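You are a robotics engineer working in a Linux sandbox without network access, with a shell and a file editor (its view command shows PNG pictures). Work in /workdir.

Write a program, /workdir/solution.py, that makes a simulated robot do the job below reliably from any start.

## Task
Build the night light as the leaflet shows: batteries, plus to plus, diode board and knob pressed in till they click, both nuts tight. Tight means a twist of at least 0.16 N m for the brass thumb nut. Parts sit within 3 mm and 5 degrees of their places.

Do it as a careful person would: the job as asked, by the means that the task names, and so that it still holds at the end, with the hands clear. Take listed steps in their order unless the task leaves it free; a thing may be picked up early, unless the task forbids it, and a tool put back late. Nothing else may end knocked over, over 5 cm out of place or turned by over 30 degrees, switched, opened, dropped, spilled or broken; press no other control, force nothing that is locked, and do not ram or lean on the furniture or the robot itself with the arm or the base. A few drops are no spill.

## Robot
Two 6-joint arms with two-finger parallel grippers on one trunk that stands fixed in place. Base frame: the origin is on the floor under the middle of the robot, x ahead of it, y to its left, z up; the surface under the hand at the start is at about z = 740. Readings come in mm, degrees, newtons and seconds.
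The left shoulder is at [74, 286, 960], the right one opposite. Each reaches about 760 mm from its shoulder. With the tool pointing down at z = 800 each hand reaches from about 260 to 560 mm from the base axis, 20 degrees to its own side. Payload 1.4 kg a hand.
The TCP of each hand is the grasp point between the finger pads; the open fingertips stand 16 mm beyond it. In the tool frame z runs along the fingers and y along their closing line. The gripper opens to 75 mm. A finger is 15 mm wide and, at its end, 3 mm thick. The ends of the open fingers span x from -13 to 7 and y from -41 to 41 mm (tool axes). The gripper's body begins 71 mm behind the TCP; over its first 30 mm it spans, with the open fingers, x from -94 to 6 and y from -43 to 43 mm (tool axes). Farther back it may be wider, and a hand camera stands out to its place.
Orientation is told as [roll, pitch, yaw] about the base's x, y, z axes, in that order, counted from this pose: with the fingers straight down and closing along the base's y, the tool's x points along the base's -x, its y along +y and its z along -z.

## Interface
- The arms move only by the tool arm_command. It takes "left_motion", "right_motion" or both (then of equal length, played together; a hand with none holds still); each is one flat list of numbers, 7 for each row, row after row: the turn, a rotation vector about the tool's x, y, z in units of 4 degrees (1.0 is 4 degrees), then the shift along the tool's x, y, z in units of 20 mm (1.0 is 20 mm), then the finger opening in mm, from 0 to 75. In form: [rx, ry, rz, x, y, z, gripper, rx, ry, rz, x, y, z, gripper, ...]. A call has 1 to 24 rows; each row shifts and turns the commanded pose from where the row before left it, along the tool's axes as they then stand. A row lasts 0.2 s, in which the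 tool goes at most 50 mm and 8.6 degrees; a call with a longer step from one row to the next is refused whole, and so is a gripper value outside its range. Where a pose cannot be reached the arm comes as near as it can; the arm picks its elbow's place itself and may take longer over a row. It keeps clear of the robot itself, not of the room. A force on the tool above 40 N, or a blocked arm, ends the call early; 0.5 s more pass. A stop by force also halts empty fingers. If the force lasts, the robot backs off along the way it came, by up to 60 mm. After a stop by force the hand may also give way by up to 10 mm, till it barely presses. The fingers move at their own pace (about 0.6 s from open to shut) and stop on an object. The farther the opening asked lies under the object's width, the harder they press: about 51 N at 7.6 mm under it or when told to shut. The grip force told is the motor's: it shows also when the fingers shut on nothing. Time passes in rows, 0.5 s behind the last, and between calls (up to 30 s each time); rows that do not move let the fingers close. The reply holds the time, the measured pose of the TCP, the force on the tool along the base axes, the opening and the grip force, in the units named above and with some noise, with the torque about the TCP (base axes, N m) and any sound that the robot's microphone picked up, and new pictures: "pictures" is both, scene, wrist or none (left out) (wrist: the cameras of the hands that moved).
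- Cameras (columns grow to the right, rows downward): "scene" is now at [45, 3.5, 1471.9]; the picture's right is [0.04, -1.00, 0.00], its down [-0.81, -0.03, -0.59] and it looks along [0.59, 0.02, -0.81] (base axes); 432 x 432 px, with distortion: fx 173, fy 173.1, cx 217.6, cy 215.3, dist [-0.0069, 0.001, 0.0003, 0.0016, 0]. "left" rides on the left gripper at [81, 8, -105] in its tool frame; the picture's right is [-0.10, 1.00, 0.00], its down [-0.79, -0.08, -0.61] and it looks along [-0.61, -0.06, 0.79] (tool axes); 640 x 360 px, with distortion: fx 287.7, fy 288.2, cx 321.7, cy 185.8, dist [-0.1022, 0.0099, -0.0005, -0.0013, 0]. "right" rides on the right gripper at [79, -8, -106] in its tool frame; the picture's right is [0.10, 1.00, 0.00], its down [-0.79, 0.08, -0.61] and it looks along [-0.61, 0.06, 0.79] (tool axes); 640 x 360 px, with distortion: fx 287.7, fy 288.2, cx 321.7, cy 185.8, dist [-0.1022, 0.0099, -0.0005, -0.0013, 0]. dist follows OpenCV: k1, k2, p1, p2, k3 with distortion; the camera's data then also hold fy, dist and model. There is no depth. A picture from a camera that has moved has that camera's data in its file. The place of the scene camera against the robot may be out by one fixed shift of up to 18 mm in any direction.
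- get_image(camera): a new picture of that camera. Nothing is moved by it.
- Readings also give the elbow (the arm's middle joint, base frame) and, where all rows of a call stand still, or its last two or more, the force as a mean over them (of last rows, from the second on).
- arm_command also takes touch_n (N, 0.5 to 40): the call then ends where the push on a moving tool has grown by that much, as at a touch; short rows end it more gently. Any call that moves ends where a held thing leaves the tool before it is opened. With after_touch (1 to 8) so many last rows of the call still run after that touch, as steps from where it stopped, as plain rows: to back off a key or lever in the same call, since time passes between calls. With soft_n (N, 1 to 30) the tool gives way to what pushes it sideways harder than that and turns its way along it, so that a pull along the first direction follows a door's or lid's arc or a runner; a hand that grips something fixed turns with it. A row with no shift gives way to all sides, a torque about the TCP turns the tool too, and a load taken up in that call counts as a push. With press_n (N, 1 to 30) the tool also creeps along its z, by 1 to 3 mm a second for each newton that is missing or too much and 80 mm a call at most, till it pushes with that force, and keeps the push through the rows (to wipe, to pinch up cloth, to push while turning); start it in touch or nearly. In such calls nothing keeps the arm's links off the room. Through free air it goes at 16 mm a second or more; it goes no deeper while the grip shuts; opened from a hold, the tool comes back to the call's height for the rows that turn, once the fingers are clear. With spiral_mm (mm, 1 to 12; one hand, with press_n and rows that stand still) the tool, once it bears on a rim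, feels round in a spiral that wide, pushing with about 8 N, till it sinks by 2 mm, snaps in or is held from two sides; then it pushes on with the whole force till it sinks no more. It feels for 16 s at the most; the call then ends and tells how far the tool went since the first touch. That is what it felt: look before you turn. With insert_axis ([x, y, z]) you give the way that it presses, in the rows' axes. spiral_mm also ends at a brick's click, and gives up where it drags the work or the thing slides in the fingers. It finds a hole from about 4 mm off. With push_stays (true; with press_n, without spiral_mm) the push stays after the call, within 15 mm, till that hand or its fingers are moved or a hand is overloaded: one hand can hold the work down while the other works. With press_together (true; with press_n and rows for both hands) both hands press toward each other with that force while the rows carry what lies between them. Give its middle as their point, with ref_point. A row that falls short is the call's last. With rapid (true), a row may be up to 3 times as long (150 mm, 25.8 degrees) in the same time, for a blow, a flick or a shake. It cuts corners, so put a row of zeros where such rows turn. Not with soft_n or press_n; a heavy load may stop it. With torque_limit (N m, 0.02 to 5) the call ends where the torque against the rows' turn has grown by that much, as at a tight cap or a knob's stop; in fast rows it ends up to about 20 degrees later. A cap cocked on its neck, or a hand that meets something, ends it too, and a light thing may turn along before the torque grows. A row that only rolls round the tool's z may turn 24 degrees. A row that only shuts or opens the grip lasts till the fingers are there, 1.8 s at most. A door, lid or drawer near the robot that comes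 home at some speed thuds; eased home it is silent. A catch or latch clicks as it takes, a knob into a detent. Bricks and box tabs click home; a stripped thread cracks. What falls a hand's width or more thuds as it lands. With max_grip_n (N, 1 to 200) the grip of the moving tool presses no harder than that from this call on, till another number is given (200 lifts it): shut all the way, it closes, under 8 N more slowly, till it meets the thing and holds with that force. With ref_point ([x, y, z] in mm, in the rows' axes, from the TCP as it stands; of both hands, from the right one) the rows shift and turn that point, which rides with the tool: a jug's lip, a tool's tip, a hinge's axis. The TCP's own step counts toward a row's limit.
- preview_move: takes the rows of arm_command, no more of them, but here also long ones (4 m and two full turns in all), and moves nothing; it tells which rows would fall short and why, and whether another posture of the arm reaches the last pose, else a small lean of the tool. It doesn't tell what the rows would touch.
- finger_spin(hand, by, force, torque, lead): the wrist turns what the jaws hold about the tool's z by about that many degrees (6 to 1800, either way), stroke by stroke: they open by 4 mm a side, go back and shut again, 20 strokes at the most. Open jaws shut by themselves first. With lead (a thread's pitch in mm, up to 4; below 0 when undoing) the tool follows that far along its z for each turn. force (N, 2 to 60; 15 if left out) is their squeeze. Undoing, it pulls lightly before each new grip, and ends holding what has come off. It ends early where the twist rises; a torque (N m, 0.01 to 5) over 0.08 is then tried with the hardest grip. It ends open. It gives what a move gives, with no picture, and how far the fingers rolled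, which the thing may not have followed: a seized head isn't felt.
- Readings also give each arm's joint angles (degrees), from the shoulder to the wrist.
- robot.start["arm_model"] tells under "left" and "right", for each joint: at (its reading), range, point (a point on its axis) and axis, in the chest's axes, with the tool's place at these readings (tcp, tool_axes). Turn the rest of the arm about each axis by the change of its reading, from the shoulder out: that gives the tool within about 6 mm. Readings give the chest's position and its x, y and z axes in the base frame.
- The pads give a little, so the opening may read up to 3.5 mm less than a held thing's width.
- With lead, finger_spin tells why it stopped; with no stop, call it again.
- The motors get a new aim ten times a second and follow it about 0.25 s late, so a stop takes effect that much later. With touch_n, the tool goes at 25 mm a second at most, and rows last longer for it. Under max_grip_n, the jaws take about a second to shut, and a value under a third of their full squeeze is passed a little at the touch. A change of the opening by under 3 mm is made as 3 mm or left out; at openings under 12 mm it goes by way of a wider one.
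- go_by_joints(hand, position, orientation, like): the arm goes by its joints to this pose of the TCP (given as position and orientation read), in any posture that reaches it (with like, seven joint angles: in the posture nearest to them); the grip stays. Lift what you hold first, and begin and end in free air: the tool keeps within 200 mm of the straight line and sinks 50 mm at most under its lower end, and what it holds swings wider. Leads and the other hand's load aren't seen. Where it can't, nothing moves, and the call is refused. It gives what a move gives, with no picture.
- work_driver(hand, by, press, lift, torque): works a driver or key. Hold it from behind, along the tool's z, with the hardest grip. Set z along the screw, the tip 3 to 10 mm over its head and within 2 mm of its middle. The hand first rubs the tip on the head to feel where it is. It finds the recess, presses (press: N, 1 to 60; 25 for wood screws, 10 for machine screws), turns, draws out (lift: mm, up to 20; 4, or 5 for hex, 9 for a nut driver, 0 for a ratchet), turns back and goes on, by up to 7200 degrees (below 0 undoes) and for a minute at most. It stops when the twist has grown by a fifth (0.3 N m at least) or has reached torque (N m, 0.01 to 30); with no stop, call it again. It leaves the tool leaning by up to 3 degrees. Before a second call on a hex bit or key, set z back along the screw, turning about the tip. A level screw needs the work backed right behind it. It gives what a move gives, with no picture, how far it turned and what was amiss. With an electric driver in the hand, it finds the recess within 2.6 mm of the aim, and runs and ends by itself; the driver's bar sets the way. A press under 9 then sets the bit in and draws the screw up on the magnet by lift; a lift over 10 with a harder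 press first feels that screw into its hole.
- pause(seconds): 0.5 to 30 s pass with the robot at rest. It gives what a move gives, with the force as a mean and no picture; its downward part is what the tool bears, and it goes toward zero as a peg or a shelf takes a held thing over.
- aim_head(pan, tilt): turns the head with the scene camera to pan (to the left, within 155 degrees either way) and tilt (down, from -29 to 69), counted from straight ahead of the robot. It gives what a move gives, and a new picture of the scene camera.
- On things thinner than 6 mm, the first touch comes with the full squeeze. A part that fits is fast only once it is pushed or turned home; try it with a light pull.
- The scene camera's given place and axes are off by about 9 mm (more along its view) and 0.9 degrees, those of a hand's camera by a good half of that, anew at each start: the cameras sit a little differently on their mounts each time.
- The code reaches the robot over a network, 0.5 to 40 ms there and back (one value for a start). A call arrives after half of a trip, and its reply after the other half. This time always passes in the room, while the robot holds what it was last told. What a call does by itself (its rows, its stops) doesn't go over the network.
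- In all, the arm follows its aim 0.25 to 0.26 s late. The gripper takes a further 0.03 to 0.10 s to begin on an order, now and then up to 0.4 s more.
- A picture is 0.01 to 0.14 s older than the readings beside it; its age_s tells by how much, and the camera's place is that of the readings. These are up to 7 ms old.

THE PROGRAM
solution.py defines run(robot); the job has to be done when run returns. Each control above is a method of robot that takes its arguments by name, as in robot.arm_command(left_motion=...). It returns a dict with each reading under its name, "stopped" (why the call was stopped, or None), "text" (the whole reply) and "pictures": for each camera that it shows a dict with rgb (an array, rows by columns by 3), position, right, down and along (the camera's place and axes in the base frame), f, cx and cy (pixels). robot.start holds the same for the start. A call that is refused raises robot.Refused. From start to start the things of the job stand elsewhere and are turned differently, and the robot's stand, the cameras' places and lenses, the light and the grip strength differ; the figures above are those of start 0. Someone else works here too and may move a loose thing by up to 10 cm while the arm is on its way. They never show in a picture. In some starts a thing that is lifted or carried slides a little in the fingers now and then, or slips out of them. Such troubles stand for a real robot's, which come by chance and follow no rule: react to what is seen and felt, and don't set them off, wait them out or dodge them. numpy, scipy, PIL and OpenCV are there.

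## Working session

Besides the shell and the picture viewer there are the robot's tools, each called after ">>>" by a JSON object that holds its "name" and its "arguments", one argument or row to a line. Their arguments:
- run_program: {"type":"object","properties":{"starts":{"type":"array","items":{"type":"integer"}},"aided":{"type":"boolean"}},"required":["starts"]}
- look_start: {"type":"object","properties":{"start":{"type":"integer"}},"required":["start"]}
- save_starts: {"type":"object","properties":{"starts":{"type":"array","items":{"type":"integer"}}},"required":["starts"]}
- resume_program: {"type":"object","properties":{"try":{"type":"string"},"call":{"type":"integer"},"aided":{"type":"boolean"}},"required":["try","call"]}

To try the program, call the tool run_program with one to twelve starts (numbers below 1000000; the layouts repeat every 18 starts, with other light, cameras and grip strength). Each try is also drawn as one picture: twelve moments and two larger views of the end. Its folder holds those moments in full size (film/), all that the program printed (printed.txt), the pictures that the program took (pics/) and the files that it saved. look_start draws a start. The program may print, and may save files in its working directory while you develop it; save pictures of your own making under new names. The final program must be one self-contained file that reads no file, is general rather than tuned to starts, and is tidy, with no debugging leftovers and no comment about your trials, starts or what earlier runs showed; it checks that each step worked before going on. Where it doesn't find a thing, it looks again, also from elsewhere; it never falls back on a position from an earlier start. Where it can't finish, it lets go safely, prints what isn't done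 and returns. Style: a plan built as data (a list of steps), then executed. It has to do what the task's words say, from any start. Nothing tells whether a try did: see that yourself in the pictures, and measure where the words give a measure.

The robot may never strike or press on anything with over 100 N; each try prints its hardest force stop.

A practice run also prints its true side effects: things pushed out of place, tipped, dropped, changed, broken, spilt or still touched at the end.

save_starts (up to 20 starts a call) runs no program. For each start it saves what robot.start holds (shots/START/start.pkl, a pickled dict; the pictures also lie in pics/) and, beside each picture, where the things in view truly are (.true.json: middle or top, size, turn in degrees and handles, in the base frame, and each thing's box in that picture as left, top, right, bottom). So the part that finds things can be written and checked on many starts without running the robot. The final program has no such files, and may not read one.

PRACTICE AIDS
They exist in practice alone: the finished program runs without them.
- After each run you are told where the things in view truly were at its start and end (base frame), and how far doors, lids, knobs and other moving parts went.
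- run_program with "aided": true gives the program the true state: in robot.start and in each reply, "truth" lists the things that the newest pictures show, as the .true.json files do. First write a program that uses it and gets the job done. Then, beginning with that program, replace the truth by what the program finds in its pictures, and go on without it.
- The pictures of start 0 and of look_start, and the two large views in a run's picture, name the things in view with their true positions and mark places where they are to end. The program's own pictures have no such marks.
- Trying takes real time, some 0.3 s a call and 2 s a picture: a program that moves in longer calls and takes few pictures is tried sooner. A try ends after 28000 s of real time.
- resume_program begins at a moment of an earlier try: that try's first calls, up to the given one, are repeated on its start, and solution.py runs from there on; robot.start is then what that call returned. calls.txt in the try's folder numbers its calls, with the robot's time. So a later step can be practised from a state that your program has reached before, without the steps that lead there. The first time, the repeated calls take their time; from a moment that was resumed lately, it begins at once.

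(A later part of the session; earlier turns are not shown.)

```bash
cd /workdir && cat src/m5_arm.py src/m6_planner.py
```

```text
# -------------------------------------------------------------------- arms

class Arm(ArmModel):
    """Drives one arm in joint space, making up for its calibration errors and its friction."""

    def __init__(self, robot, belief, side):
        super().__init__(belief, side, robot.start, robot.start["pictures"][side])
        self.robot, self.reply = robot, robot.start
        self.command, self.grip, self.load, self.taken = self.motors.copy(), 75.0, None, None
        self.droop = np.array([0.0, -0.3, 0.25, -0.2, 0.0, 0.0])
        self.friction = np.array([0.35, 1.3, 0.9, 1.1, 1.15, 0.95])
        self.kick = np.array([self.friction * 1.5] * 2)
        self.heard, self.parked, self.grasp, self.way_out = "", False, None, UP

    @property
    def force(self):
        return np.array(self.reply[self.side + "_ft_force"])

    def anchor(self):
        """Sets the robot's commanded pose anew, since it creeps off the sum of the rows. For free air only."""
        with contextlib.suppress(self.robot.Refused):
            self.reply = self.robot.go_by_joints(hand=self.side, like=list(self.reply[self.side + "_joint angles"]),
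                                                 **pose_reading(chain(self.sign, self.command)[0]))
            self.take_reading(self.reply)
            if self.reply["stopped"]:
                self.command = self.motors.copy()

    def motors_for(self, joints):
        return joints - self.bias(joints - self.errors[self.OFFSET])

    def room(self, T, sink=10.0, elbow=0.0):
        """Degrees left to a joint limit, the stand or a least elbow angle, at tool poses of any leading shape."""
        motors = self.joints_for(T) - self.bias(self.motors)
        return np.fmin(joint_room(motors), np.fmin(stand_gap(self.sign, motors, sink) / 2, motors[..., 2] - elbow))

    def links(self, joints):
        """Points along the arm from its elbow to its fingers, for true joint angles."""
        tool, points, _ = self.chain(joints)
        return np.concatenate([np.linspace(a, b, 6) for a, b in itertools.pairwise([*points[2:5], tool[:3, 3]])])

    def play(self, commands, grip=None, picture=False, **options):
        """Sends joint commands as rows; one row each, unless the step is too long for one."""
        self.grip = self.grip if grip is None else float(np.clip(grip, 0, 75))
        rows, last, longest = [], self.command, 3 if options.get("rapid") else 1
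        for command in np.clip(commands, JOINT_LOW - (5, 8, 12, 1.7, 5, 1.7), JOINT_HIGH + (5, 4, 5, 1.7, 5, 1.7)):
            for count in itertools.count(1):
                poses = chain(self.sign, np.linspace(last, command, count + 1))[0]
                steps = np.array([to_twist(inverse(a) @ b) for a, b in zip(poses, poses[1:])])
                if (np.linalg.norm(steps.reshape(-1, 2, 3), axis=2) < np.array([48, 8.4]) * longest).all():
                    break
            rows += [[*(step[3:] / 4), *(step[:3] / 20), self.grip] for step in steps]
            last = command
        for first in range(0, len(rows), 24):
            motion = [float(v) for row in rows[first:first + 24] for v in row]
            shot = "wrist" if picture and first + 24 >= len(rows) else "none"
            self.reply = self.robot.arm_command(**{self.side + "_motion": motion}, pictures=shot, **options)
            self.heard += self.reply["text"]
            if self.reply["stopped"] or "out of reach" in self.reply["text"]:
                self.take_reading(self.reply)
                self.command = last = self.motors.copy()
                if self.reply["stopped"] or abs(np.array(rows)[:, :6]).max() > 1e-3:
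                    raise Trouble(f"the {self.side} arm has stopped short: {self.reply['stopped'] or 'out of reach'}")
        self.command = last
        self.take_reading(self.reply, self.command - self.droop)

    def follow(self, path, extra=0, learn=True, **options):
        """Follows true joint angles, leading each joint by its friction. Extra is added to the commands."""
        targets = np.array([self.motors_for(q) for q in path])
        commands, last, way = [], self.motors - self.BACKLASH * self.lag, np.zeros(6)
        run = np.zeros(6)
        for target in targets:
            step = target - last
            moving = abs(step) > 0.06
            run = np.where(moving, np.where(step * way > 0, run, 0) + abs(step), run)
            way, last = np.where(moving, np.sign(step), way), np.where(moving, target, last)
            held = np.where(way == 0, self.motors, target + self.BACKLASH * way)
            commands.append(held + self.droop + self.friction * way)
        if self.load and self.load.kind in STAGES:
            extra = np.array([self.bearing(q, self.chain(q)[0][:3, 3], (0, 0, BASE_WEIGHT)) for q in path])
        commands = np.array(commands) + extra
        # With a nearly straight elbow the arm takes longer to come to rest.
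        rests = 5 if min(self.motors[2], *targets[-3:, 2]) < 45 else 1
        self.play([*commands, *[commands[-1]] * rests], **options)
        if learn:
            miss = np.where(run > 0.4, np.clip(held - self.motors, -0.8, 0.8), 0)
            self.droop += 0.5 * miss
            self.friction += 0.15 * miss * way

    def reaching(self, T):
        """True joint angles for tool poses that have to be within reach."""
        joints = self.joints_for(T)
        if joint_room(joints - self.bias(self.motors)).min() < -1.5:
            raise Trouble(f"the {self.side} arm does not reach that far")
        return joints

    def straight(self, goal, step=10.0):
        """True joint angles along a straight line of the tool."""
        start = self.pose
        twist = to_twist(inverse(start) @ goal)
        count = int(max(np.linalg.norm(twist[:3]), np.linalg.norm(twist[3:]) * 4) / step) + 1
        return self.reaching(np.array([start @ from_twist(twist * (k + 1) / count) for k in range(count)]))

    def glide(self, goal, step=10.0, **options):
        self.follow(self.straight(goal, step), **options)

    def back_out(self):
        """Draws the hand out of whatever it is in."""
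        goals = [shifted(self.pose, self.way_out * distance) for distance in (50, 30, 15)]
        goals, self.way_out = [goal for goal in goals if self.room(goal) > 0], UP
        if self.pose[2, 3] < TABLE_Z + 170:
            self.follow(self.straight(goals[0], 7) if goals else [self.joints - 3 * SHOULDER], learn=False)

    def resting(self):
        """The command under which the joints stay where they are without any strain."""
        return self.motors + self.droop

    def nudge(self, change, **options):
        """Moves joints by fractions of a degree with one short pulse, and learns how hard that has to be."""
        way = np.sign(change) * (abs(change) > 0.035)
        size, index = np.minimum(abs(change), 0.6), ((way > 0).astype(int), np.arange(6))
        rest, before = self.resting(), self.motors
        self.play([rest + way * (self.kick[index] + 1.8 * size), rest], rapid=True, **options)
        self.kick[index] += abs(way) * 1.3 * np.clip(size - way * (self.motors - before), -0.3, 0.25)
        self.kick = np.clip(self.kick, 0.7 * self.friction, 2.6 * self.friction)

    def correction(self, points, targets, joints):
        """The change of some joints that takes points of the tool to targets, and the miss that would be left."""
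        _, origins, axes = self.chain(self.joints)
        J = RAD * np.cross(axes, points[:, None] - origins).transpose(0, 2, 1) * np.isin(np.arange(6), joints)
        rise = float(1 in joints)
        A = np.r_[J[:, :2].reshape(-1, 6), rise * J[:, 2].mean(0)[None]]
        wanted = np.r_[(targets - points)[:, :2].ravel(), rise * (targets - points)[:, 2].mean()]
        change = np.linalg.solve(A.T @ A + np.diag([1e-3, 1e-3, 1e-3, 0.02, 0.02, 0.05]), A.T @ wanted)
        return change, np.linalg.norm(J[:, :2, 3:] @ change[3:], axis=1).max()

    def set_grip(self, opening, **options):
        self.play([self.command] * 2, grip=opening, **options)

    def shut(self, force):
        """Shuts the fingers with at most so much force, and waits for them."""
        self.play([self.resting()] * 2, grip=0, max_grip_n=force)
        for _ in range(4):
            before = self.opening
            self.set_grip(0)
            if abs(before - self.opening) < 0.5 and self.reply[self.side + "_grip_force"] > min(force / 2, 20):
                break

    def holds(self):
        """Whether the shut fingers stand as far apart as the last grasp should leave them."""
        return abs(self.opening - self.grasp.width + 1) < min(3 + abs(self.grasp.lean) / 5, self.opening + 1)

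    def bearing(self, joints, point, force):
        """What to add to the joint commands for the tool to press with a force at a point."""
        _, origins, axes = self.chain(joints)
        return (axes * np.cross(point - origins, force)).sum(1) / 1000 / STIFFNESS


# ---------------------------------------------------------------- planning

TIP = np.array([1.5, 0.0, 16.3])
RELAY_COST = 7.0
# How far the pane board is drawn when a pane stands beyond the reach of an upright hand.
DRAW = np.array([-38.0, 0.0, 0.0])
# Elbow angles under which the arm seats nothing, and under which its small steps become jerky.
STEADY_ELBOW, SURE_ELBOW = 33.0, 56.0
# How far each finger may stand off a part on the way in, and what a narrow gap costs.
GAPS = np.array([(8, 0), (5, 1), (3.2, 3)])


def wall_kind(front, corners):
    """The space in which the leaflet may stand: behind a front line, except round the corners of things."""
    steps = [(corners[abs(corners[:, 1] - y) < 130, 0].max(initial=front), (y - 50, y + 50)) for y in range(-700, 701, 100)]
    return Kind("leaflet", [], [box((x + back, 1100), ys, (0, top)) for x, ys in steps for back, top in ((25, 60), (60, 400))])


def hand_spheres(opening):
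    """Centres and radii of spheres that cover the hand, in the tool's frame."""
    spheres = []
    for z, back, thick in ((14.8, -3, 3), (9, -8, 4.2), (1, -15, 5.5), (-10, -25, 7.5), (-22, -36, 11), (-36, -50, 17)):
        radius = thick / 2
        for x in np.linspace(7 - radius, back + radius * 0.4, int((7 - back) / (thick + 1)) + 2):
            spheres += [(x, way * (opening / 2 + radius), z, radius) for way in (1, -1)]
    wide = max(50, opening / 2 + 28) - 17
    spheres += [(x, y, -66, 19) for x in (-82, -58, -34, -10) for y in np.linspace(-wide, wide, 5)]
    spheres += [(x, y, z, 8) for x in (-90, -1) for y in np.linspace(-42, 42, 7) for z in (-58, -76)]
    spheres += [(-44, 0, z, 32) for z in (-100, -130)] + [(-44, 0, -180, 52), (80, 0, -107, 28), (30, 0, -118, 14)]
    return np.array(spheres)


def load_spheres(solids, in_tool, pitch=12):
    """Spheres that cover the boxes of a held part, in the tool's frame."""
    spheres = []
    for low, high in solids:
        radius = min(high - low) / 2
        ticks = [np.linspace(a + radius, b - radius, int((b - a - 2 * radius) / pitch + 0.99) + 1) for a, b in zip(low, high)]
        spheres += [(*moved(in_tool, p), radius) for p in itertools.product(*ticks)]
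    return np.array(spheres)


def clearance(tools, spheres, things, table=True):
    """For each tool pose, the least gap between the spheres and the things or the table."""
    tools = np.reshape(tools, (-1, 4, 4))
    centres = spheres[:, :3] @ tools[:, :3, :3].transpose(0, 2, 1) + tools[:, None, :3, 3]
    gaps = centres[..., 2] - TABLE_Z if table else np.full(centres.shape[:2], 99.0)
    for thing in things:
        if thing.known:
            local = moved(inverse(thing.pose), centres)
            solids = thing.kind.solids
            near = np.maximum(thing.kind.low - local, local - thing.kind.high).max(-1) < spheres[:, 3] + 30
            outside = np.maximum(solids[:, 0] - local[near][:, None], local[near][:, None] - solids[:, 1])
            gap = np.linalg.norm(np.maximum(outside, 0), axis=-1) + np.minimum(outside.max(-1), 0)
            gaps[near] = np.minimum(gaps[near], gap.min(-1, initial=99))
    return np.minimum((gaps - spheres[:, 3]).min(1), 30)


def between(start, goal, step=1.0):
    """Joint angles from one posture to another, about 30 mm or 7 degrees times step apart."""
    count = int((abs(goal - start) / (3.5, 4, 5, 6, 7, 7.5)).max() / step) + 1
    return np.linspace(start, goal, count + 1)[1:]


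def raised(sign, joints, height, back=0):
    """A posture with the tool so much higher and farther back; it is drawn back more and tipped outward if need be."""
    tool = chain(sign, joints)[0]
    outward = unit((tool[:3, 3] - shoulder(sign)) * (1, 1, 0))
    for effort in range(12):
        T = shifted(tool, (0, 0, height) - outward * (back + 8 * effort))
        T[:3, :3] = pose(turn=np.cross(outward, (0, 0, 2.5 * effort)))[:3, :3] @ T[:3, :3]
        q = joints_for(sign, T)
        if joint_room(q) > 4:
            return q
    return joints


def lifts(sign, joints):
    """Postures over a posture, each with about its distance: raised, drawn back, or swung up about the shoulder."""
    ways = ((30, 0), (70, 0), (120, 0), (180, 0), (120, 70), (160, 130))
    swung = [(9 * angle, joints - angle * SHOULDER) for angle in (7, 13, 20)]
    return ([(0, joints)] + [(sum(way), raised(sign, joints, *way)) for way in ways]
            + [(height, q) for height, q in swung if q[1] > JOINT_LOW[1]])


def route(arm, goal, things):
    """A path of true joint angles to the goal that keeps the hand and its load clear."""
    spheres = hand_spheres(max(arm.opening, arm.grip))
    if arm.load:
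        spheres = np.r_[spheres, load_spheres(arm.load.kind.solids, arm.load.local)]
        things = [thing for thing in things if arm.load not in (thing, thing.holder)]
    start = arm.joints
    ends = arm.chain(np.array([start, goal]))[0]
    end_gaps = clearance(ends, spheres, things)

    def spare(a, b):
        """By how much a leg exceeds the gap wanted, which grows with the distance from both ends."""
        path = between(a, b, 0.5)
        tools = arm.chain(path)[0]
        wanted = np.minimum(end_gaps - 2 + 0.2 * np.linalg.norm(tools[:, None, :3, 3] - ends[:, :3, 3], axis=2), 25).min(1)
        gaps, stand = clearance(tools, spheres, things), stand_gap(arm.sign, path - arm.bias(arm.motors), 8)
        return min((gaps - wanted).min(), 7 * (gaps - np.minimum(wanted, 0)).min(), 5 * stand.min())
    ups, downs = ([(height, q, spare(end, q)) for height, q in lifts(arm.sign, end)] for end in (start, goal))
    best, corners = -15, None
    for (_, a, leaving), (_, b, arriving) in sorted(itertools.product(ups, downs), key=lambda pair: pair[0][0] + pair[1][0]):
        if best < min(leaving, arriving, 0) and (least := min(leaving, arriving, spare(a, b))) > best:
            best, corners = least, [start, a, b, goal]
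    if not corners:
        raise Trouble(f"there is no free way for the {arm.side} arm")
    legs = [(a, b) for a, b in itertools.pairwise(corners) if abs(a - b).max() > 0.01] or [(start, goal)]
    return np.concatenate([between(a, b, 0.8 if arm.load else 1.0) for a, b in legs])


class Grasp:
    """A pose of the tool in a part's frame, with the part's width between the pads.

    The part is drawn out upward, or along the fingers if slanted. Only exact grasps serve to seat it.
    """

    def __init__(self, tip, yaw, tilt, width, cost=0.0, lean=0.0, exact=True, slanted=False):
        lifted = np.add(tip, (0, 0, 5.4 * abs(np.sin(tilt * RAD))))
        self.square = at(*lifted, yaw) @ DOWN @ ry(tilt) @ pose(-TIP)
        self.tool = at(*lifted, yaw) @ rx(lean) @ DOWN @ ry(tilt) @ pose(-TIP)
        self.away = -self.tool[:3, 2] if slanted else UP
        self.width, self.exact, self.lean = width, exact, lean
        self.cost = cost + abs(tilt) / 12 + (tilt / 30) ** 2 + abs(lean) / 2

    def bearing(self, point):
        """The angle from the fingers' direction at which the hand's camera sees a point of the part."""
        x, _, z = moved(inverse(self.tool), point) - (80, 0, -105)
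        return np.arctan2(-x, z) / RAD


@functools.cache
def grasps_for(kind, fine=False):
    """The ways in which a kind of part may be taken; for round parts in tight corners there are finer steps."""
    sides, tilts = (0, 180), (0, -10, 10, -20, 20, -30, 30, -40, 40)
    if kind in STAGES:
        return [Grasp((x, 0, SLATE_TOP + 1), yaw, tilt, 58, abs(x) / 10) for x in (0, -15, 15) for yaw in sides for tilt in tilts]
    if kind in LAYERS:
        grasps = [Grasp((x, 0, 2), yaw, tilt, 58, abs(x) / 40)
                  for x in (0, -40, 40, -55, 55, -70, 70, -85, 85, -100, 100) for yaw in sides for tilt in tilts]
        for grasp in grasps:
            bearing = min((grasp.bearing((x, 0, LAYER)) for x in (-POST_X, POST_X)), key=lambda angle: abs(angle - 28))
            grasp.exact = 9 < bearing < 51 and abs(grasp.tool[0, 3]) < 95
            grasp.cost += 2.5 * (bearing > 35)
            if kind is TOP:
                # The plate hides the base, but for the end that the camera sees beyond it.
                grasp.cost += 0.4 * max(11 - min(grasp.bearing((x, 0, -45)) for x in (-125, 125)), 0)
        grasps += [Grasp((x, 0, 2), yaw, tilt, 58, 2 + abs(x) / 20, lean, exact=False)
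                   for x in (0, -50, 50) for yaw in sides for tilt in tilts[:5] for lean in (-9, 9)]
        if kind is not TOP:
            grasps += [Grasp((x, y, 2), yaw, tilt, 25, 4 + abs(y) / 10, exact=False, slanted=True)
                       for x in (-104.5, 104.5) for y in (0, -12, 12) for yaw in (-90, 90) for tilt in tilts + (-50, 50)]
        return grasps
    if kind is DIODE:
        return [Grasp((x, 0, 2.5), yaw, tilt, 42, abs(x) / 10, exact=abs(x) < 20)
                for x in (0, -12, 12, -35, 35) for yaw in sides for tilt in tilts]
    if kind is BATTERY:
        return ([Grasp((x, 0, -3.5), yaw, tilt, 14, abs(x) / 20 + (abs(x) == 15), exact=abs(x) < 18)
                 for x in (0, -13, 13, -15, 15, -20, 20) for yaw in sides for tilt in tilts]
                + [Grasp((0, 0, -4), yaw, tilt, 50, 1, exact=False) for yaw in (-90, 90) for tilt in tilts])
    if kind in (NUT, KNOB):
        width, steepest = (23.5, 0) if kind is NUT else (20, 20)
        ways = (range(0, 360, 6), range(-42, 43, 3), (0, -9, 9, -18, 18)) if fine else (range(0, 360, 15), tilts, (0,))
        return [Grasp((0, 0, 2.5 + abs(lean) / 4), yaw, tilt, width, 0, lean, abs(tilt) <= steepest and not lean, abs(tilt) > 15)
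                for yaw, tilt, lean in itertools.product(*ways)]
    grasps = [Grasp((x, 0, 0.72 * kind.high[2] - 3), yaw, tilt, 4, abs(x) / 10) for x in (0, -8, 8) for yaw in sides for tilt in tilts]
    for grasp in grasps:
        grasp.cost += 0.5 * max(10 - min(grasp.bearing((x, 0, 18)) for x in (-46, 46)), 0)
    return grasps + [Grasp((0, 0, kind.high[2] - 15), yaw, tilt, 4, lean=lean, exact=False)
                     for yaw in sides for tilt in tilts[:5] for lean in (-5, 5, -9, 9, -13, 13, -18, 18)]


def approach(grasps, distance, placing=False):
    """For each grasp, the tool's pose in the part's frame at a distance along its way in."""
    tools = np.array([grasp.square if placing else grasp.tool for grasp in grasps])
    return shifted(tools, distance * np.array([grasp.away for grasp in grasps]))


def reach_costs(arm, poses, grasps, placing, lift=28, seating=False):
    """For each pose of a part and each grasp, the cost of being near the arm's limits; infinite beyond them."""
    low, high = (np.reshape(poses, (-1, 1, 4, 4)) @ approach(grasps, distance, placing) for distance in (0, lift))
    room = np.minimum(arm.room(low, 50, STEADY_ELBOW) if seating else arm.room(low, 20 if placing else 10), arm.room(high))
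    stretch = (0.35 if seating else 0.15) * np.maximum(SURE_ELBOW - arm.joints_for(low)[..., 2], 0)
    return np.where(room > 3, 0.3 * np.maximum(14 - room, 0) + stretch, np.inf)


def nut_tool(place, yaws, height=0.0):
    """Tool poses that hold a nut at a height over its place, for places and yaws of any leading shape."""
    return place @ hinge((0, 0, height + 4.5), 2, np.asarray(yaws, float)) @ DOWN @ pose(-TIP)


def sweeps(arm, places, things=()):
    """For each place of a nut, the yaw from which the arm can turn it on, and by how many degrees."""
    yaws = np.arange(0, 360, 10)
    tools = nut_tool(places[:, None], yaws)
    free = arm.room(tools, 25, STEADY_ELBOW - 3) > 8
    if things:
        free &= clearance(tools, hand_spheres(44), things).reshape(free.shape) > 3
    run, runs = np.zeros(len(places)), []
    for column in np.tile(free, 2).T:
        run = (run + 1) * column
        runs.append(run)
    return np.argmax(runs, 0) * 10.0, np.clip(np.max(runs, 0) - 1, 0, 22) * 10


def finger_room(part_pose, grasps, placing, gap, things, distances):
    """For each grasp, how far the hand stays from things at some distances along its way in, with a gap at each pad."""
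    tools = part_pose @ np.stack([approach(grasps, distance, placing) for distance in distances], 1)
    openings, spare = np.minimum([grasp.width + 2 * gap for grasp in grasps], 75), np.zeros(len(grasps))
    for opening in set(openings):
        spare[openings == opening] = clearance(tools[openings == opening], hand_spheres(opening), things).reshape(-1, len(distances)).min(1)
    return spare


def crowding(part_pose, grasps, placing, gap, things):
    """For each grasp, the cost of the open hand being near things on its way in; infinite if it hits them."""
    spare = finger_room(part_pose, grasps, placing, gap, things, (2.5, 14, 28))
    return np.where(spare < -3, np.inf, np.maximum(3 - spare, 0) + 6 * np.maximum(0.5 - spare, 0))


class Move:
    """One carry: who takes a part how, how wide the fingers open for it, and where it goes."""

    def __init__(self, arm, grasp, gap, goal, cost, final=True):
        self.arm, self.grasp, self.gap, self.goal, self.cost, self.final = arm, grasp, gap, goal, cost, final

    def likeness(self, grasp):
        """A cost for taking the part in much the same way again."""
        return 4.0 * np.exp(-(to_twist(inverse(self.grasp.tool) @ grasp.tool) ** 2).sum() / 25 ** 2)


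class Planner:
    """Finds the carry that takes a part to one of its goals, or to a spot from which it can get there."""

    def __init__(self, arms, part, things, failures=()):
        self.arms, self.part = arms, part
        self.others = [thing for thing in things if thing is not part]
        self.around, self.failures = things if part.kind in STAGES else self.others, failures
        self.rate(grasps_for(part.kind))
        if part.kind.spins == 2 and self.taking.min() > 6:
            self.rate(grasps_for(part.kind, fine=True))
            self.rate(grasps_for(part.kind) + [self.grasps[g] for g in self.taking.min(0).argsort()[:40]])

    def rate(self, grasps):
        """Works out the costs by arm and grasp of taking the part, and how wide the fingers open for each grasp."""
        part, self.grasps = self.part, grasps
        self.own, self.gaps = np.array([grasp.cost for grasp in grasps]), np.zeros(len(grasps))
        self.taking = np.array([reach_costs(arm, part.pose, grasps, False)[0] for arm in self.arms]) + self.own
        usable = np.flatnonzero(np.isfinite(self.taking).any(0))
        for chunk in np.array_split(usable, len(usable) // 500 + 1) if len(usable) else []:
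            some = [grasps[g] for g in chunk]
            costs = [crowding(part.pose, some, False, gap, self.around) + extra for gap, extra in GAPS]
            shutting = np.clip(0.8 - finger_room(part.pose, some, False, 1, self.around, (0,)), 0, 1.5)
            self.taking[:, chunk] += np.min(costs, 0) + 6 * shutting
            self.gaps[chunk] = GAPS[np.argmin(costs, 0), 0]
        for failure in self.failures:
            self.taking[self.arms.index(failure.arm), usable] += [failure.likeness(grasps[g]) for g in usable]

    def reach(self, poses, lift=28, exact=False):
        """Costs by arm, pose and grasp of holding the part there."""
        usable = np.flatnonzero([grasp.exact or not exact for grasp in self.grasps])
        costs = np.full((len(self.arms), len(poses), len(self.grasps)), np.inf)
        for arm, table in zip(self.arms, costs):
            table[:, usable] = reach_costs(arm, poses, [self.grasps[g] for g in usable], True, lift, exact)
        return costs

    def estimate(self, goals, lift=28):
        """For each goal, roughly the cost of getting the part there, be it in one carry or in two."""
        costs = self.reach(goals, lift, True) + self.turning(goals)
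        later = min(self.taking.min(), 30)
        if self.part.kind in PANES:
            later = np.array([reach_costs(arm, shifted(self.part.pose, DRAW), self.grasps, False)[0] for arm in self.arms])
        return (costs + np.minimum(self.taking, self.own + RELAY_COST + later)[:, None]).min((0, 2))

    def turning(self, goals):
        """Costs by arm and goal of the strokes that a nut needs there."""
        if self.part.kind is not NUT:
            return 0
        spans = np.array([sweeps(arm, goals)[1] for arm in self.arms])[..., None]
        return np.where(spans >= 90, 1200 / np.maximum(spans, 1) - 5, np.inf)

    def placing(self, goals, lift):
        """Costs by arm, goal and grasp, with the clearance at the goals."""
        costs = self.reach(goals, lift, True) + self.turning(goals)
        for n, goal in enumerate(goals):
            usable = np.flatnonzero(np.isfinite(costs[:, n]).any(0))
            if len(usable):
                costs[:, n, usable] += crowding(goal, [self.grasps[g] for g in usable], True, 2, self.others)
        return costs

    def move(self, costs, goals, final):
        a, n, g = np.unravel_index(costs.argmin(), costs.shape)
        return Move(self.arms[a], self.grasps[g], self.gaps[g], goals[n], costs[a, n, g], final)

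    def plan(self, goals, lift, spots):
        """Spots is called for the poses in which the part could be laid down on the way."""
        placing = self.placing(goals, lift)
        best = self.move(self.taking[:, None] + placing, goals, True)
        if self.part.kind in PANES:
            if not np.isfinite(best.cost):
                best = self.move(self.taking[:, None], shifted(self.part.pose, DRAW)[None], False)
        elif best.cost > RELAY_COST:
            spots = spots()
            reach = self.reach(spots)
            first = self.taking[:, None] + reach
            second = np.minimum((reach + self.own + placing.min(1)[:, None]).min((0, 2)), 60)
            rest = second + np.linalg.norm(spots[:, :3, 3] - (self.part.position + goals[0][:3, 3]) / 2, axis=1) / 200 + RELAY_COST
            for n in (first.min((0, 2)) + rest).argsort()[:200]:
                if not first[:, n].min() + rest[n] < best.cost:
                    break
                costs, cheapest = np.full_like(first[:, :1], np.inf), first[:, n].min(0).argsort()[:8]
                costs[:, 0, cheapest] = first[:, n, cheapest] + crowding(spots[n], [self.grasps[g] for g in cheapest], True, 5, self.others)
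                best = min(best, self.move(costs + rest[n], spots[n:n + 1], False), key=lambda move: move.cost)
        if not np.isfinite(best.cost):
            raise Trouble(f"no arm can take the {self.part.name} to its place")
        return best
```

```bash
cd /workdir && cat src/m7_search.py; cat src/z_debug.py
```

```text
# --------------------------------------------------------------- searching

SEARCH_X, SEARCH_Y, CELL, TILE = np.arange(0, 900, 2.0), np.arange(-840, 840, 2.0), 2.0, 60
PANE_SLOTS = [at(x, y, 6) for x in (-66, 62) for y in (20, 95)]
IN_SLOT = np.array([0.5, 0.5, 0.3, 0.4, 0.4, 0.3])
BOARDS = [PANE_BOARD, FRAME_BOARD]
FLAT_KINDS = STAGES + BOARDS
MISTAKEN_TURNS = {**dict.fromkeys(STAGES, (0, 180)), PANE_BOARD: (0, 90, 180, 270), FRAME_BOARD: (0, 90)}


def edge_maps(view, height, colours, pool):
    """For each colour and each of 16 outward directions, how well the top view shows such an edge."""
    grid = np.stack(np.meshgrid(SEARCH_X, SEARCH_Y, [height], indexing="ij"), -1)[:, :, 0]
    eye, pixels = view.source.camera[:3, 3], view.pixels(grid)
    seen = (sample(view.free, pixels) > 0) & view.shows(pixels) & (np.linalg.norm(grid - eye, axis=2) < 1.7 * (eye[2] - height))
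    top, maps = sample(view.smooth, pixels), []
    for colour in colours:
        slopes = [cv2.Sobel(top @ colour.astype(np.float32), cv2.CV_32F, dx, 1 - dx, scale=1 / 8) for dx in (0, 1)]
        for angle in np.arange(16) * np.pi / 8:
            c, s = np.float32(np.cos(angle)), np.float32(np.sin(angle))
            fall = np.maximum(-c * slopes[0] - s * slopes[1] - abs(c * slopes[1] - s * slopes[0]), 0)
            fall = cv2.dilate(fall / (fall + 5) * seen, np.ones((2 * pool + 1,) * 2))
            maps.append(np.where(seen, fall, np.float32(0.25))[::pool, ::pool])
    return np.array(maps), seen[::pool, ::pool]


def sightings(view, kind, level):
    """Scores and poses at which a kind of thing, lying flat on a level, matches the picture."""
    size = np.linalg.norm(kind.high[:2])
    pool = 1 + (size > 80) + (size > 150)
    cell, height, eye = CELL * pool, level + min(kind.high[2] - kind.low[2], 16) / 2, view.source.camera[:3, 3]
    colours = np.unique(np.concatenate([kind.edges(np.array([x, 0, 300])) for x in (-300, 300)])[:, 9:], axis=0)
    maps, seen = edge_maps(view, height, colours, pool)
    pad = int(size / cell) + 12
    maps, found = np.pad(maps, ((0, 0), (pad, pad + TILE), (pad, pad + TILE)), constant_values=0.25), []
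    near = cv2.dilate(seen.astype(np.uint8), np.ones((pad // 2,) * 2))
    for i, j in itertools.product(range(int(160 / cell), int(760 / cell), TILE), range(0, seen.shape[1], TILE)):
        if not near[i:i + TILE, j:j + TILE].any():
            continue
        corner = np.array([SEARCH_X[0] + i * cell, SEARCH_Y[0] + j * cell])
        middle, yaws, scores = corner + TILE * cell / 2, range(0, 1 if kind.spins == 2 else 360, 4 if size > 40 else 10), []
        for yaw in yaws:
            T = at(*middle, level - kind.low[2], yaw)
            edges = kind.edges(moved(inverse(T), eye))
            edges = edges[np.linspace(0, len(edges) - 1, 70).astype(int)]
            points, outward = moved(T, edges[:, :3]), edges[:, 6:9] @ T[:3, :3].T
            points = eye + (points - eye) * ((height - eye[2]) / (points[:, 2:] - eye[2]))
            cells = ((points[:, :2] - middle) / cell).round().astype(int).clip(-pad, pad) + (pad + i, pad + j)
            layers = 16 * (edges[:, 9:] @ colours.T).argmax(1) + np.round(np.arctan2(outward[:, 1], outward[:, 0]) * 8 / np.pi) % 16
            scores.append(sum(maps[k, a:a + TILE, b:b + TILE] for k, (a, b) in zip(layers.astype(int), cells)) / len(edges))
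        best, turns = np.max(scores, 0), np.argmax(scores, 0)
        for a, b in np.argwhere((best == cv2.dilate(best, np.ones((11, 11)))) & (best > 0.36)):
            found.append((best[a, b], at(*(corner + cell * np.array([a, b])), level - kind.low[2], yaws[turns[a, b]])))
    return [(score, T) for score, T in found if kind.spins != 2 or brassy(view, T) == (kind is NUT)]


def brassy(view, T):
    """Whether a round part at T has the colour of brass."""
    colours = sample(view.smooth, view.pixels(moved(T, flat_edges(circle(6.5), 9, DARK)[None, :, :3])))
    return np.median(colours @ (0.4, 0, -1)) > 10


def underside(kind):
    """Points of a kind of thing on which it may rest."""
    if kind.spins == 2:
        points = circle(kind.high[0])[0]
    else:
        spans = [[np.linspace(a, b, int((b - a) / 3) + 2) for a, b in zip(low[:2], high[:2])]
                 for low, high in kind.solids if low[2] == kind.low[2]]
        points = np.array([p for span in spans for p in itertools.product(*span)])
    return np.c_[points * (1, 0.1 if kind.spins == 0 else 1), np.full(len(points), kind.low[2])]


def heights(points, things):
    """The height of the table, or of the things on it, under points."""
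    out = np.full(len(points), TABLE_Z)
    for thing in things:
        if thing.known:
            local = moved(inverse(thing.pose), points)[:, None, :2]
            solids = thing.kind.solids
            inside = ((local > solids[:, 0, :2]) & (local < solids[:, 1, :2])).all(2)
            out = np.maximum(out, np.where(inside, solids[:, 1, 2] + thing.position[2], 0).max(1))
    return out


def rests(kind, T, supports):
    """The poses in which a thing may have come to rest at about T, each with its errors."""
    middle, points = (kind.low + kind.high) / 2, underside(kind)
    centre = moved(T, middle)
    flat = at(*centre[:2], heights(centre[None], [] if kind in FLAT_KINDS else supports)[0] - kind.low[2], yaw_of(T))
    if kind in FLAT_KINDS:
        return [(flat, (5, 5, 0.1, 0.05, 0.05, 3))]
    floor, planes, found = heights(moved(flat, points), supports), [], []
    if kind not in LAYERS:
        planes, found = [np.array([0, 0, flat[2, 3] + kind.low[2]])], [(flat, (4, 4, 0.3, 0.2, 0.2, 3))]
    for lean in ((0, 0), (3, 0), (-3, 0), (0, 3), (0, -3)):
        plane = linprog((*lean, 1), -np.c_[points[:, :2], np.ones(len(points))], -floor,
                        bounds=[(-0.8, 0.8), (0, 0) if kind.spins == 0 else (-0.8, 0.8), (None, None)]).x
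        if all(abs((plane - other) * (1, 1, 0.03)).max() > 0.05 for other in planes):
            planes.append(plane)
    for slope_x, slope_y, height in planes:
        rest = flat @ ry(-np.arctan(slope_x) / RAD) @ rx(np.arctan(slope_y) / RAD)
        rest[:3, 3] = np.r_[centre[:2] - rest[:2, :3] @ middle, height - kind.low[2]]
        loose = min(0.2 + tilt_of(rest) / 8, 1)
        found.append((rest, (4, 4, 0.3 + 1.5 * loose, 0.2 + 4 * loose, 0.2 + 4 * loose, 3)))
    return found


class Search:
    """Finds things in a series of pictures."""

    def __init__(self, belief, things):
        self.belief, self.things, self.shots, self.matches = belief, things, [], {}
        self.base, self.board = (next(thing for thing in things if thing.kind in kinds) for kinds in (STAGES, [PANE_BOARD]))

    def add(self, view):
        self.shots.append((view, view.source.reply, view.source.lag))

    def find_all(self, wanted, arms):
        """Looks for several things, and leaves the arms' models at their present readings."""
        lags = [arm.lag for arm in arms]
        for thing in wanted:
            thing.forget()
        # The frames hide much of their board, so it is looked for again once they are known.
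        for thing in wanted + [thing for thing in wanted if thing.kind is FRAME_BOARD]:
            thing.forget()
            self.find(thing)
        for arm, lag in zip(arms, lags):
            arm.take_reading(arm.reply)
            arm.lag = lag

    def recall(self, index):
        """Puts the arm's model back to where a picture was taken."""
        view, reply, lag = self.shots[index]
        view.source.take_reading(reply)
        view.source.lag = lag
        return view

    def guesses(self, kind, atop):
        """The best matches on free ground or atop other parts, grouped by their places, each with the picture that it comes from."""
        level = TABLE_Z + (0 if kind in FLAT_KINDS else 11 if kind in LAYERS else 4)
        if atop:
            level = TABLE_Z + FEET + DECK + LAYER * max(STAGES.index(self.base.kind) - 1, 0) + 6
        if (kind, atop) not in self.matches:
            self.matches[kind, atop] = [(score, T, index) for index in range(len(self.shots))
                                        for score, T in sightings(self.recall(index), kind, level)]
        known = [thing for thing in self.things if thing.known and thing.holder is None]
        boards = [thing for thing in known if thing.kind in BOARDS]
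        taken = [thing for thing in known if (thing.kind in FLAT_KINDS if kind in FLAT_KINDS else thing.kind not in BOARDS + PANES)]
        rear, groups = max([board.position[0] + 220 for board in boards], default=np.inf), []
        for match in sorted(self.matches[kind, atop], key=lambda match: -match[0])[:300]:
            place = match[1][:3, 3]
            near = [group for group in groups if np.linalg.norm(group[0][1][:3, 3] - place) < 8 + np.linalg.norm(kind.high[:2]) / 8]
            if near:
                near[0].append(match)
            elif place[0] < rear and (heights(place[None], taken)[0] > TABLE_Z) == atop:
                groups.append([match])
        return sorted(groups, key=lambda group: -group[0][0] - 0.2 * sum(max(match[0] - 0.5, 0) for match in group))

    def suppose(self, thing, T, sigma, first=None, sighted=None):
        """Puts a thing at T, or where it was sighted in one picture, and follows it through the pictures.

        Gives the number of edge samples that match, and the number of those that do not.
        """
        thing.put(T, sigma, self.board if thing.kind in PANES else None)
        if first is not None:
            view = self.recall(first)
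            thing.loosen((40, 40, 0, 0, 0, 8) if thing.kind in FLAT_KINDS else (20, 20, 3, 6, 6, 8))
            relative = inverse(view.source.camera) @ sighted
            sight = np.r_[inverse(relative)[:3, 3] / 6, np.zeros(6)]
            near = 2 + np.linalg.norm(thing.kind.high[:2]) / 50
            doubt = np.diag(np.r_[near, near, near, 90, 90, 4, 99, 99, 99] ** 2) + np.outer(sight, sight)
            view.accept(thing, Fit(relative, view.source.lens.copy(), np.linalg.inv(doubt), np.zeros(9), 0, 0, 0))
        tally, shown = np.zeros(2), [self.recall(index).prominence(thing) for index in range(len(self.shots))]
        for count, index in enumerate(sorted(np.flatnonzero(shown), key=lambda index: (index != first, -shown[index]))):
            view = self.recall(index)
            found = view.fit(thing)
            if found and found.surprise < 5 and found.share > 0.5:
                view.accept(thing, found)
                tally += found.count, found.count / found.share - found.count
            elif found:
                tally[1] += found.count / max(found.share, 0.1)
            if count > 1 and tally[1] > 2 * tally[0]:
                break
        return tally

    def weigh(self, thing, options):
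        """For each option of suppose: the tally, the option and the pose that it leads to."""
        outcomes = []
        for option in options:
            with self.belief.supposing():
                outcomes.append((self.suppose(thing, *option), option, thing.pose))
            note(f"      try {to_twist(option[0])} -> {to_twist(outcomes[-1][2])} {outcomes[-1][0]}")  # dbg
        return outcomes

    def candidates(self, thing, atop):
        """Outcomes for ever more of the places where a thing may be."""
        kind = thing.kind
        if kind in PANES:
            taken = [other.position for other in self.things if other.known and other.kind in PANES]
            places = [self.board.pose @ slot for slot in PANE_SLOTS if self.board.known]
            yield self.weigh(thing, [(T, IN_SLOT) for T in places if all(np.linalg.norm(T[:3, 3] - p) > 20 for p in taken)])
            return
        supports = [other for other in self.things if other.kind in BOARDS or atop and other.holder in (None, self.base)]
        groups, turns = self.guesses(kind, atop), MISTAKEN_TURNS.get(kind, (0,))
        for place, rank in sorted(itertools.product(range(5), range(3)), key=lambda pair: pair[0] + 1.5 * pair[1]):
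            for _, T, index in groups[place][rank:rank + 1] if place < len(groups) else []:
                sighted = self.weigh(thing, [(*rest, index, T @ rz(turn)) for turn in turns for rest in rests(kind, T @ rz(turn), supports)[:2]])
                tally, _, T = max(sighted, key=merit)
                if tally[0] > tally[1]:
                    rested = self.weigh(thing, [rest for turn in turns for rest in rests(kind, T @ rz(turn), supports)])
                    uneven = np.ptp(heights(moved(T, underside(kind) * 1.3), supports)) > 0
                    yield rested + [(tally * (0.95, 1), *rest) for tally, *rest in sighted if uneven or kind in FLAT_KINDS]

    def find(self, thing):
        """Looks for a thing in all pictures; it is known afterwards if it is there. One that was seen before may have fallen onto another."""
        best, twins = (np.zeros(2), None, None), [other.position for other in self.things if other.known and other.kind is thing.kind]
        apart = 2 * thing.kind.high[1] - 2
        fallen = thing.position.any() and thing.kind not in FLAT_KINDS + PANES
        for outcomes in itertools.chain(self.candidates(thing, False), self.candidates(thing, True) if fallen else []):
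            best = max([best, *(outcome for outcome in outcomes if all(np.linalg.norm((outcome[2][:3, 3] - p)[:2]) > apart for p in twins))], key=merit)
            if best[0][0] > 3.5 * best[0][1] + 60:
                break
        if best[0][0] > 1.8 * best[0][1] + 15:
            self.suppose(thing, *best[1])
        note(f"  found {thing.name} {thing.known} {to_twist(thing.pose)} {best[0]}")  # dbg
        self.tally = best[0]  # dbg


def merit(outcome):
    return outcome[0] @ (1, -1)


# ---- development only
import pickle as _pickle, traceback as _tb, re as _re, sys as _sys
np.set_printoptions(precision=2, suppress=True, linewidth=200)
CALLS = [0]
_notes = open('notes.txt', 'w')
def note(*a): print(*a, file=_notes, flush=True)
_FULL = {'base': 'night light base', 'white frame': 'white acrylic frame', 'top plate': 'slotted top plate', 'knob': 'dimmer knob', 'battery': 'blue battery', 'nut': 'brass thumb nut', 'orange pane': 'orange acrylic pane', 'green pane': 'green acrylic pane', 'blue pane': 'blue acrylic pane'}
def truth(b, a, part):
    if not b.robot.truth: return ''
    if not a.reply.get('pictures'): a.play([a.command], picture=True)
    T = b.robot.truth
    c = [t for t in T if t['name'] == _FULL.get(part.name, part.name)]; B = b.robot.true_base
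    if not c or B is None: return ''
    t = min(c, key=lambda t: np.linalg.norm(np.array(t['centre']) - part.position))
    return f"TRUE {moved(inverse(at(*B['centre'][:2], 743, B['yaw'])), t['centre'])} yaw {wrapped(t['yaw'] - B['yaw'])} tilt {t['tilt']} base {B['centre']} {B['yaw']}"
def sounds(a): return [l for l in a.reply['text'].split('\n') if not _re.match(r'(left|right|time|chest|head)', l)]
SNAPS = {}
def snapshot(b, left):
    who = [None, *b.arms, *b.things]; ix = lambda x: [i for i, w in enumerate(who) if w is x][0]
    arms = [{k: (ix(v) if k == 'load' else v and dict(vars(v)) if k == 'grasp' else {a: c for a, c in v.items() if a != 'pictures'} if k == 'reply' else v) for k, v in vars(a).items() if k not in ('robot', 'belief')} for a in b.arms]
    SNAPS[b.robot.n] = _pickle.dumps(dict(P=b.belief.P, arms=arms, left=left, table=b.table, fitted=[ix(t) for t in b.fitted], homes={ix(t): T for t, T in getattr(b, 'homes', {}).items()},
        stage=STAGES.index(b.base.kind), things=[(ix(t.holder), t.local, t.known) for t in b.things]))
def restore(robot, start, blob):
    S = _pickle.loads(blob); own, robot.start = robot.start, start; b = Bench(robot); robot.start = own; who = [None, *b.arms, *b.things]
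    b.belief.P[:] = S['P']; b.table = S['table']; b.fitted = {who[i] for i in S['fitted']}; b.homes = {who[i]: T for i, T in S['homes'].items()}; b.base.kind = STAGES[S['stage']]
    for a, d in zip(b.arms, S['arms']):
        vars(a).update(d); a.load = who[d['load']]
        if d['grasp']: a.grasp = Grasp.__new__(Grasp); vars(a.grasp).update(d['grasp'])
    for t, (h, T, k) in zip(b.things, S['things']): t.holder, t.local, t.known = who[h], T, k
    for t in b.all_of(*PANES):
        if t.holder is None and t.known: t.put(t.pose, IN_SLOT, b.board)
    if b.table: b.measure_table()
    return b, S['left']
def unpack(r): return dict(r, pictures={k: dict(p, rgb=cv2.imdecode(np.frombuffer(p['rgb'], np.uint8), 1)) for k, p in r['pictures'].items()})
class Recorder:
    def __init__(s, robot):
        s._r, s.start, s.Refused, s.log, s.truth, s.n, s.first, s.true_base = robot, robot.start, robot.Refused, [], [], 0, 0, None
        s._note('start', {}, robot.start)
    def _note(s, name, kw, r):
        c = {k: v for k, v in r.items() if k != 'pictures'}
        c['pictures'] = {k: dict(p, rgb=cv2.imencode('.png', p['rgb'], [cv2.IMWRITE_PNG_COMPRESSION, 1])[1].tobytes()) for k, p in (r.get('pictures') or {}).items()}
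        s.log.append((name, kw, c)); s.n = CALLS[0] = len(s.log) - 1
        if r.get('truth'):
            s.truth = r['truth']; s.true_base = ([t for t in s.truth if t['name'] == 'night light base'] or [s.true_base])[0]
    def __getattr__(s, name):
        def call(**kw):
            try: r = getattr(s._r, name)(**kw)
            except s.Refused as e:
                s.log.append((name, kw, str(e))); s.n += 1; raise
            s._note(name, kw, r)
            if r.get('time_s', 0) > CAP: raise RuntimeError('time cap')
            return r
        return call
import time as _time
_run = run
RESUME, START, CAP = None, [None], 1900
def resumed(rec):
    path, call, count = RESUME
    START[0], snaps = _pickle.load(open(path, 'rb'))
    bench, left = restore(rec, unpack(START[0]), snaps[call]); steps = list(PLAN)[-left:]
    while steps and count and execute(bench, steps): steps.pop(0); count -= 1
    snapshot(bench, len(steps))
    if count: withdraw(bench)
def run(robot):
    rec = Recorder(robot)
    try: resumed(rec) if RESUME else _run(rec)
    except Exception: note(_tb.format_exc()); print('EXC', _tb.format_exc()[-300:])
    finally: note('cpu', _time.process_time()); _pickle.dump(rec.log, open('log.pkl', 'wb')); _pickle.dump((START[0] or rec.log[0][2], SNAPS), open('snaps.pkl', 'wb'))
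```

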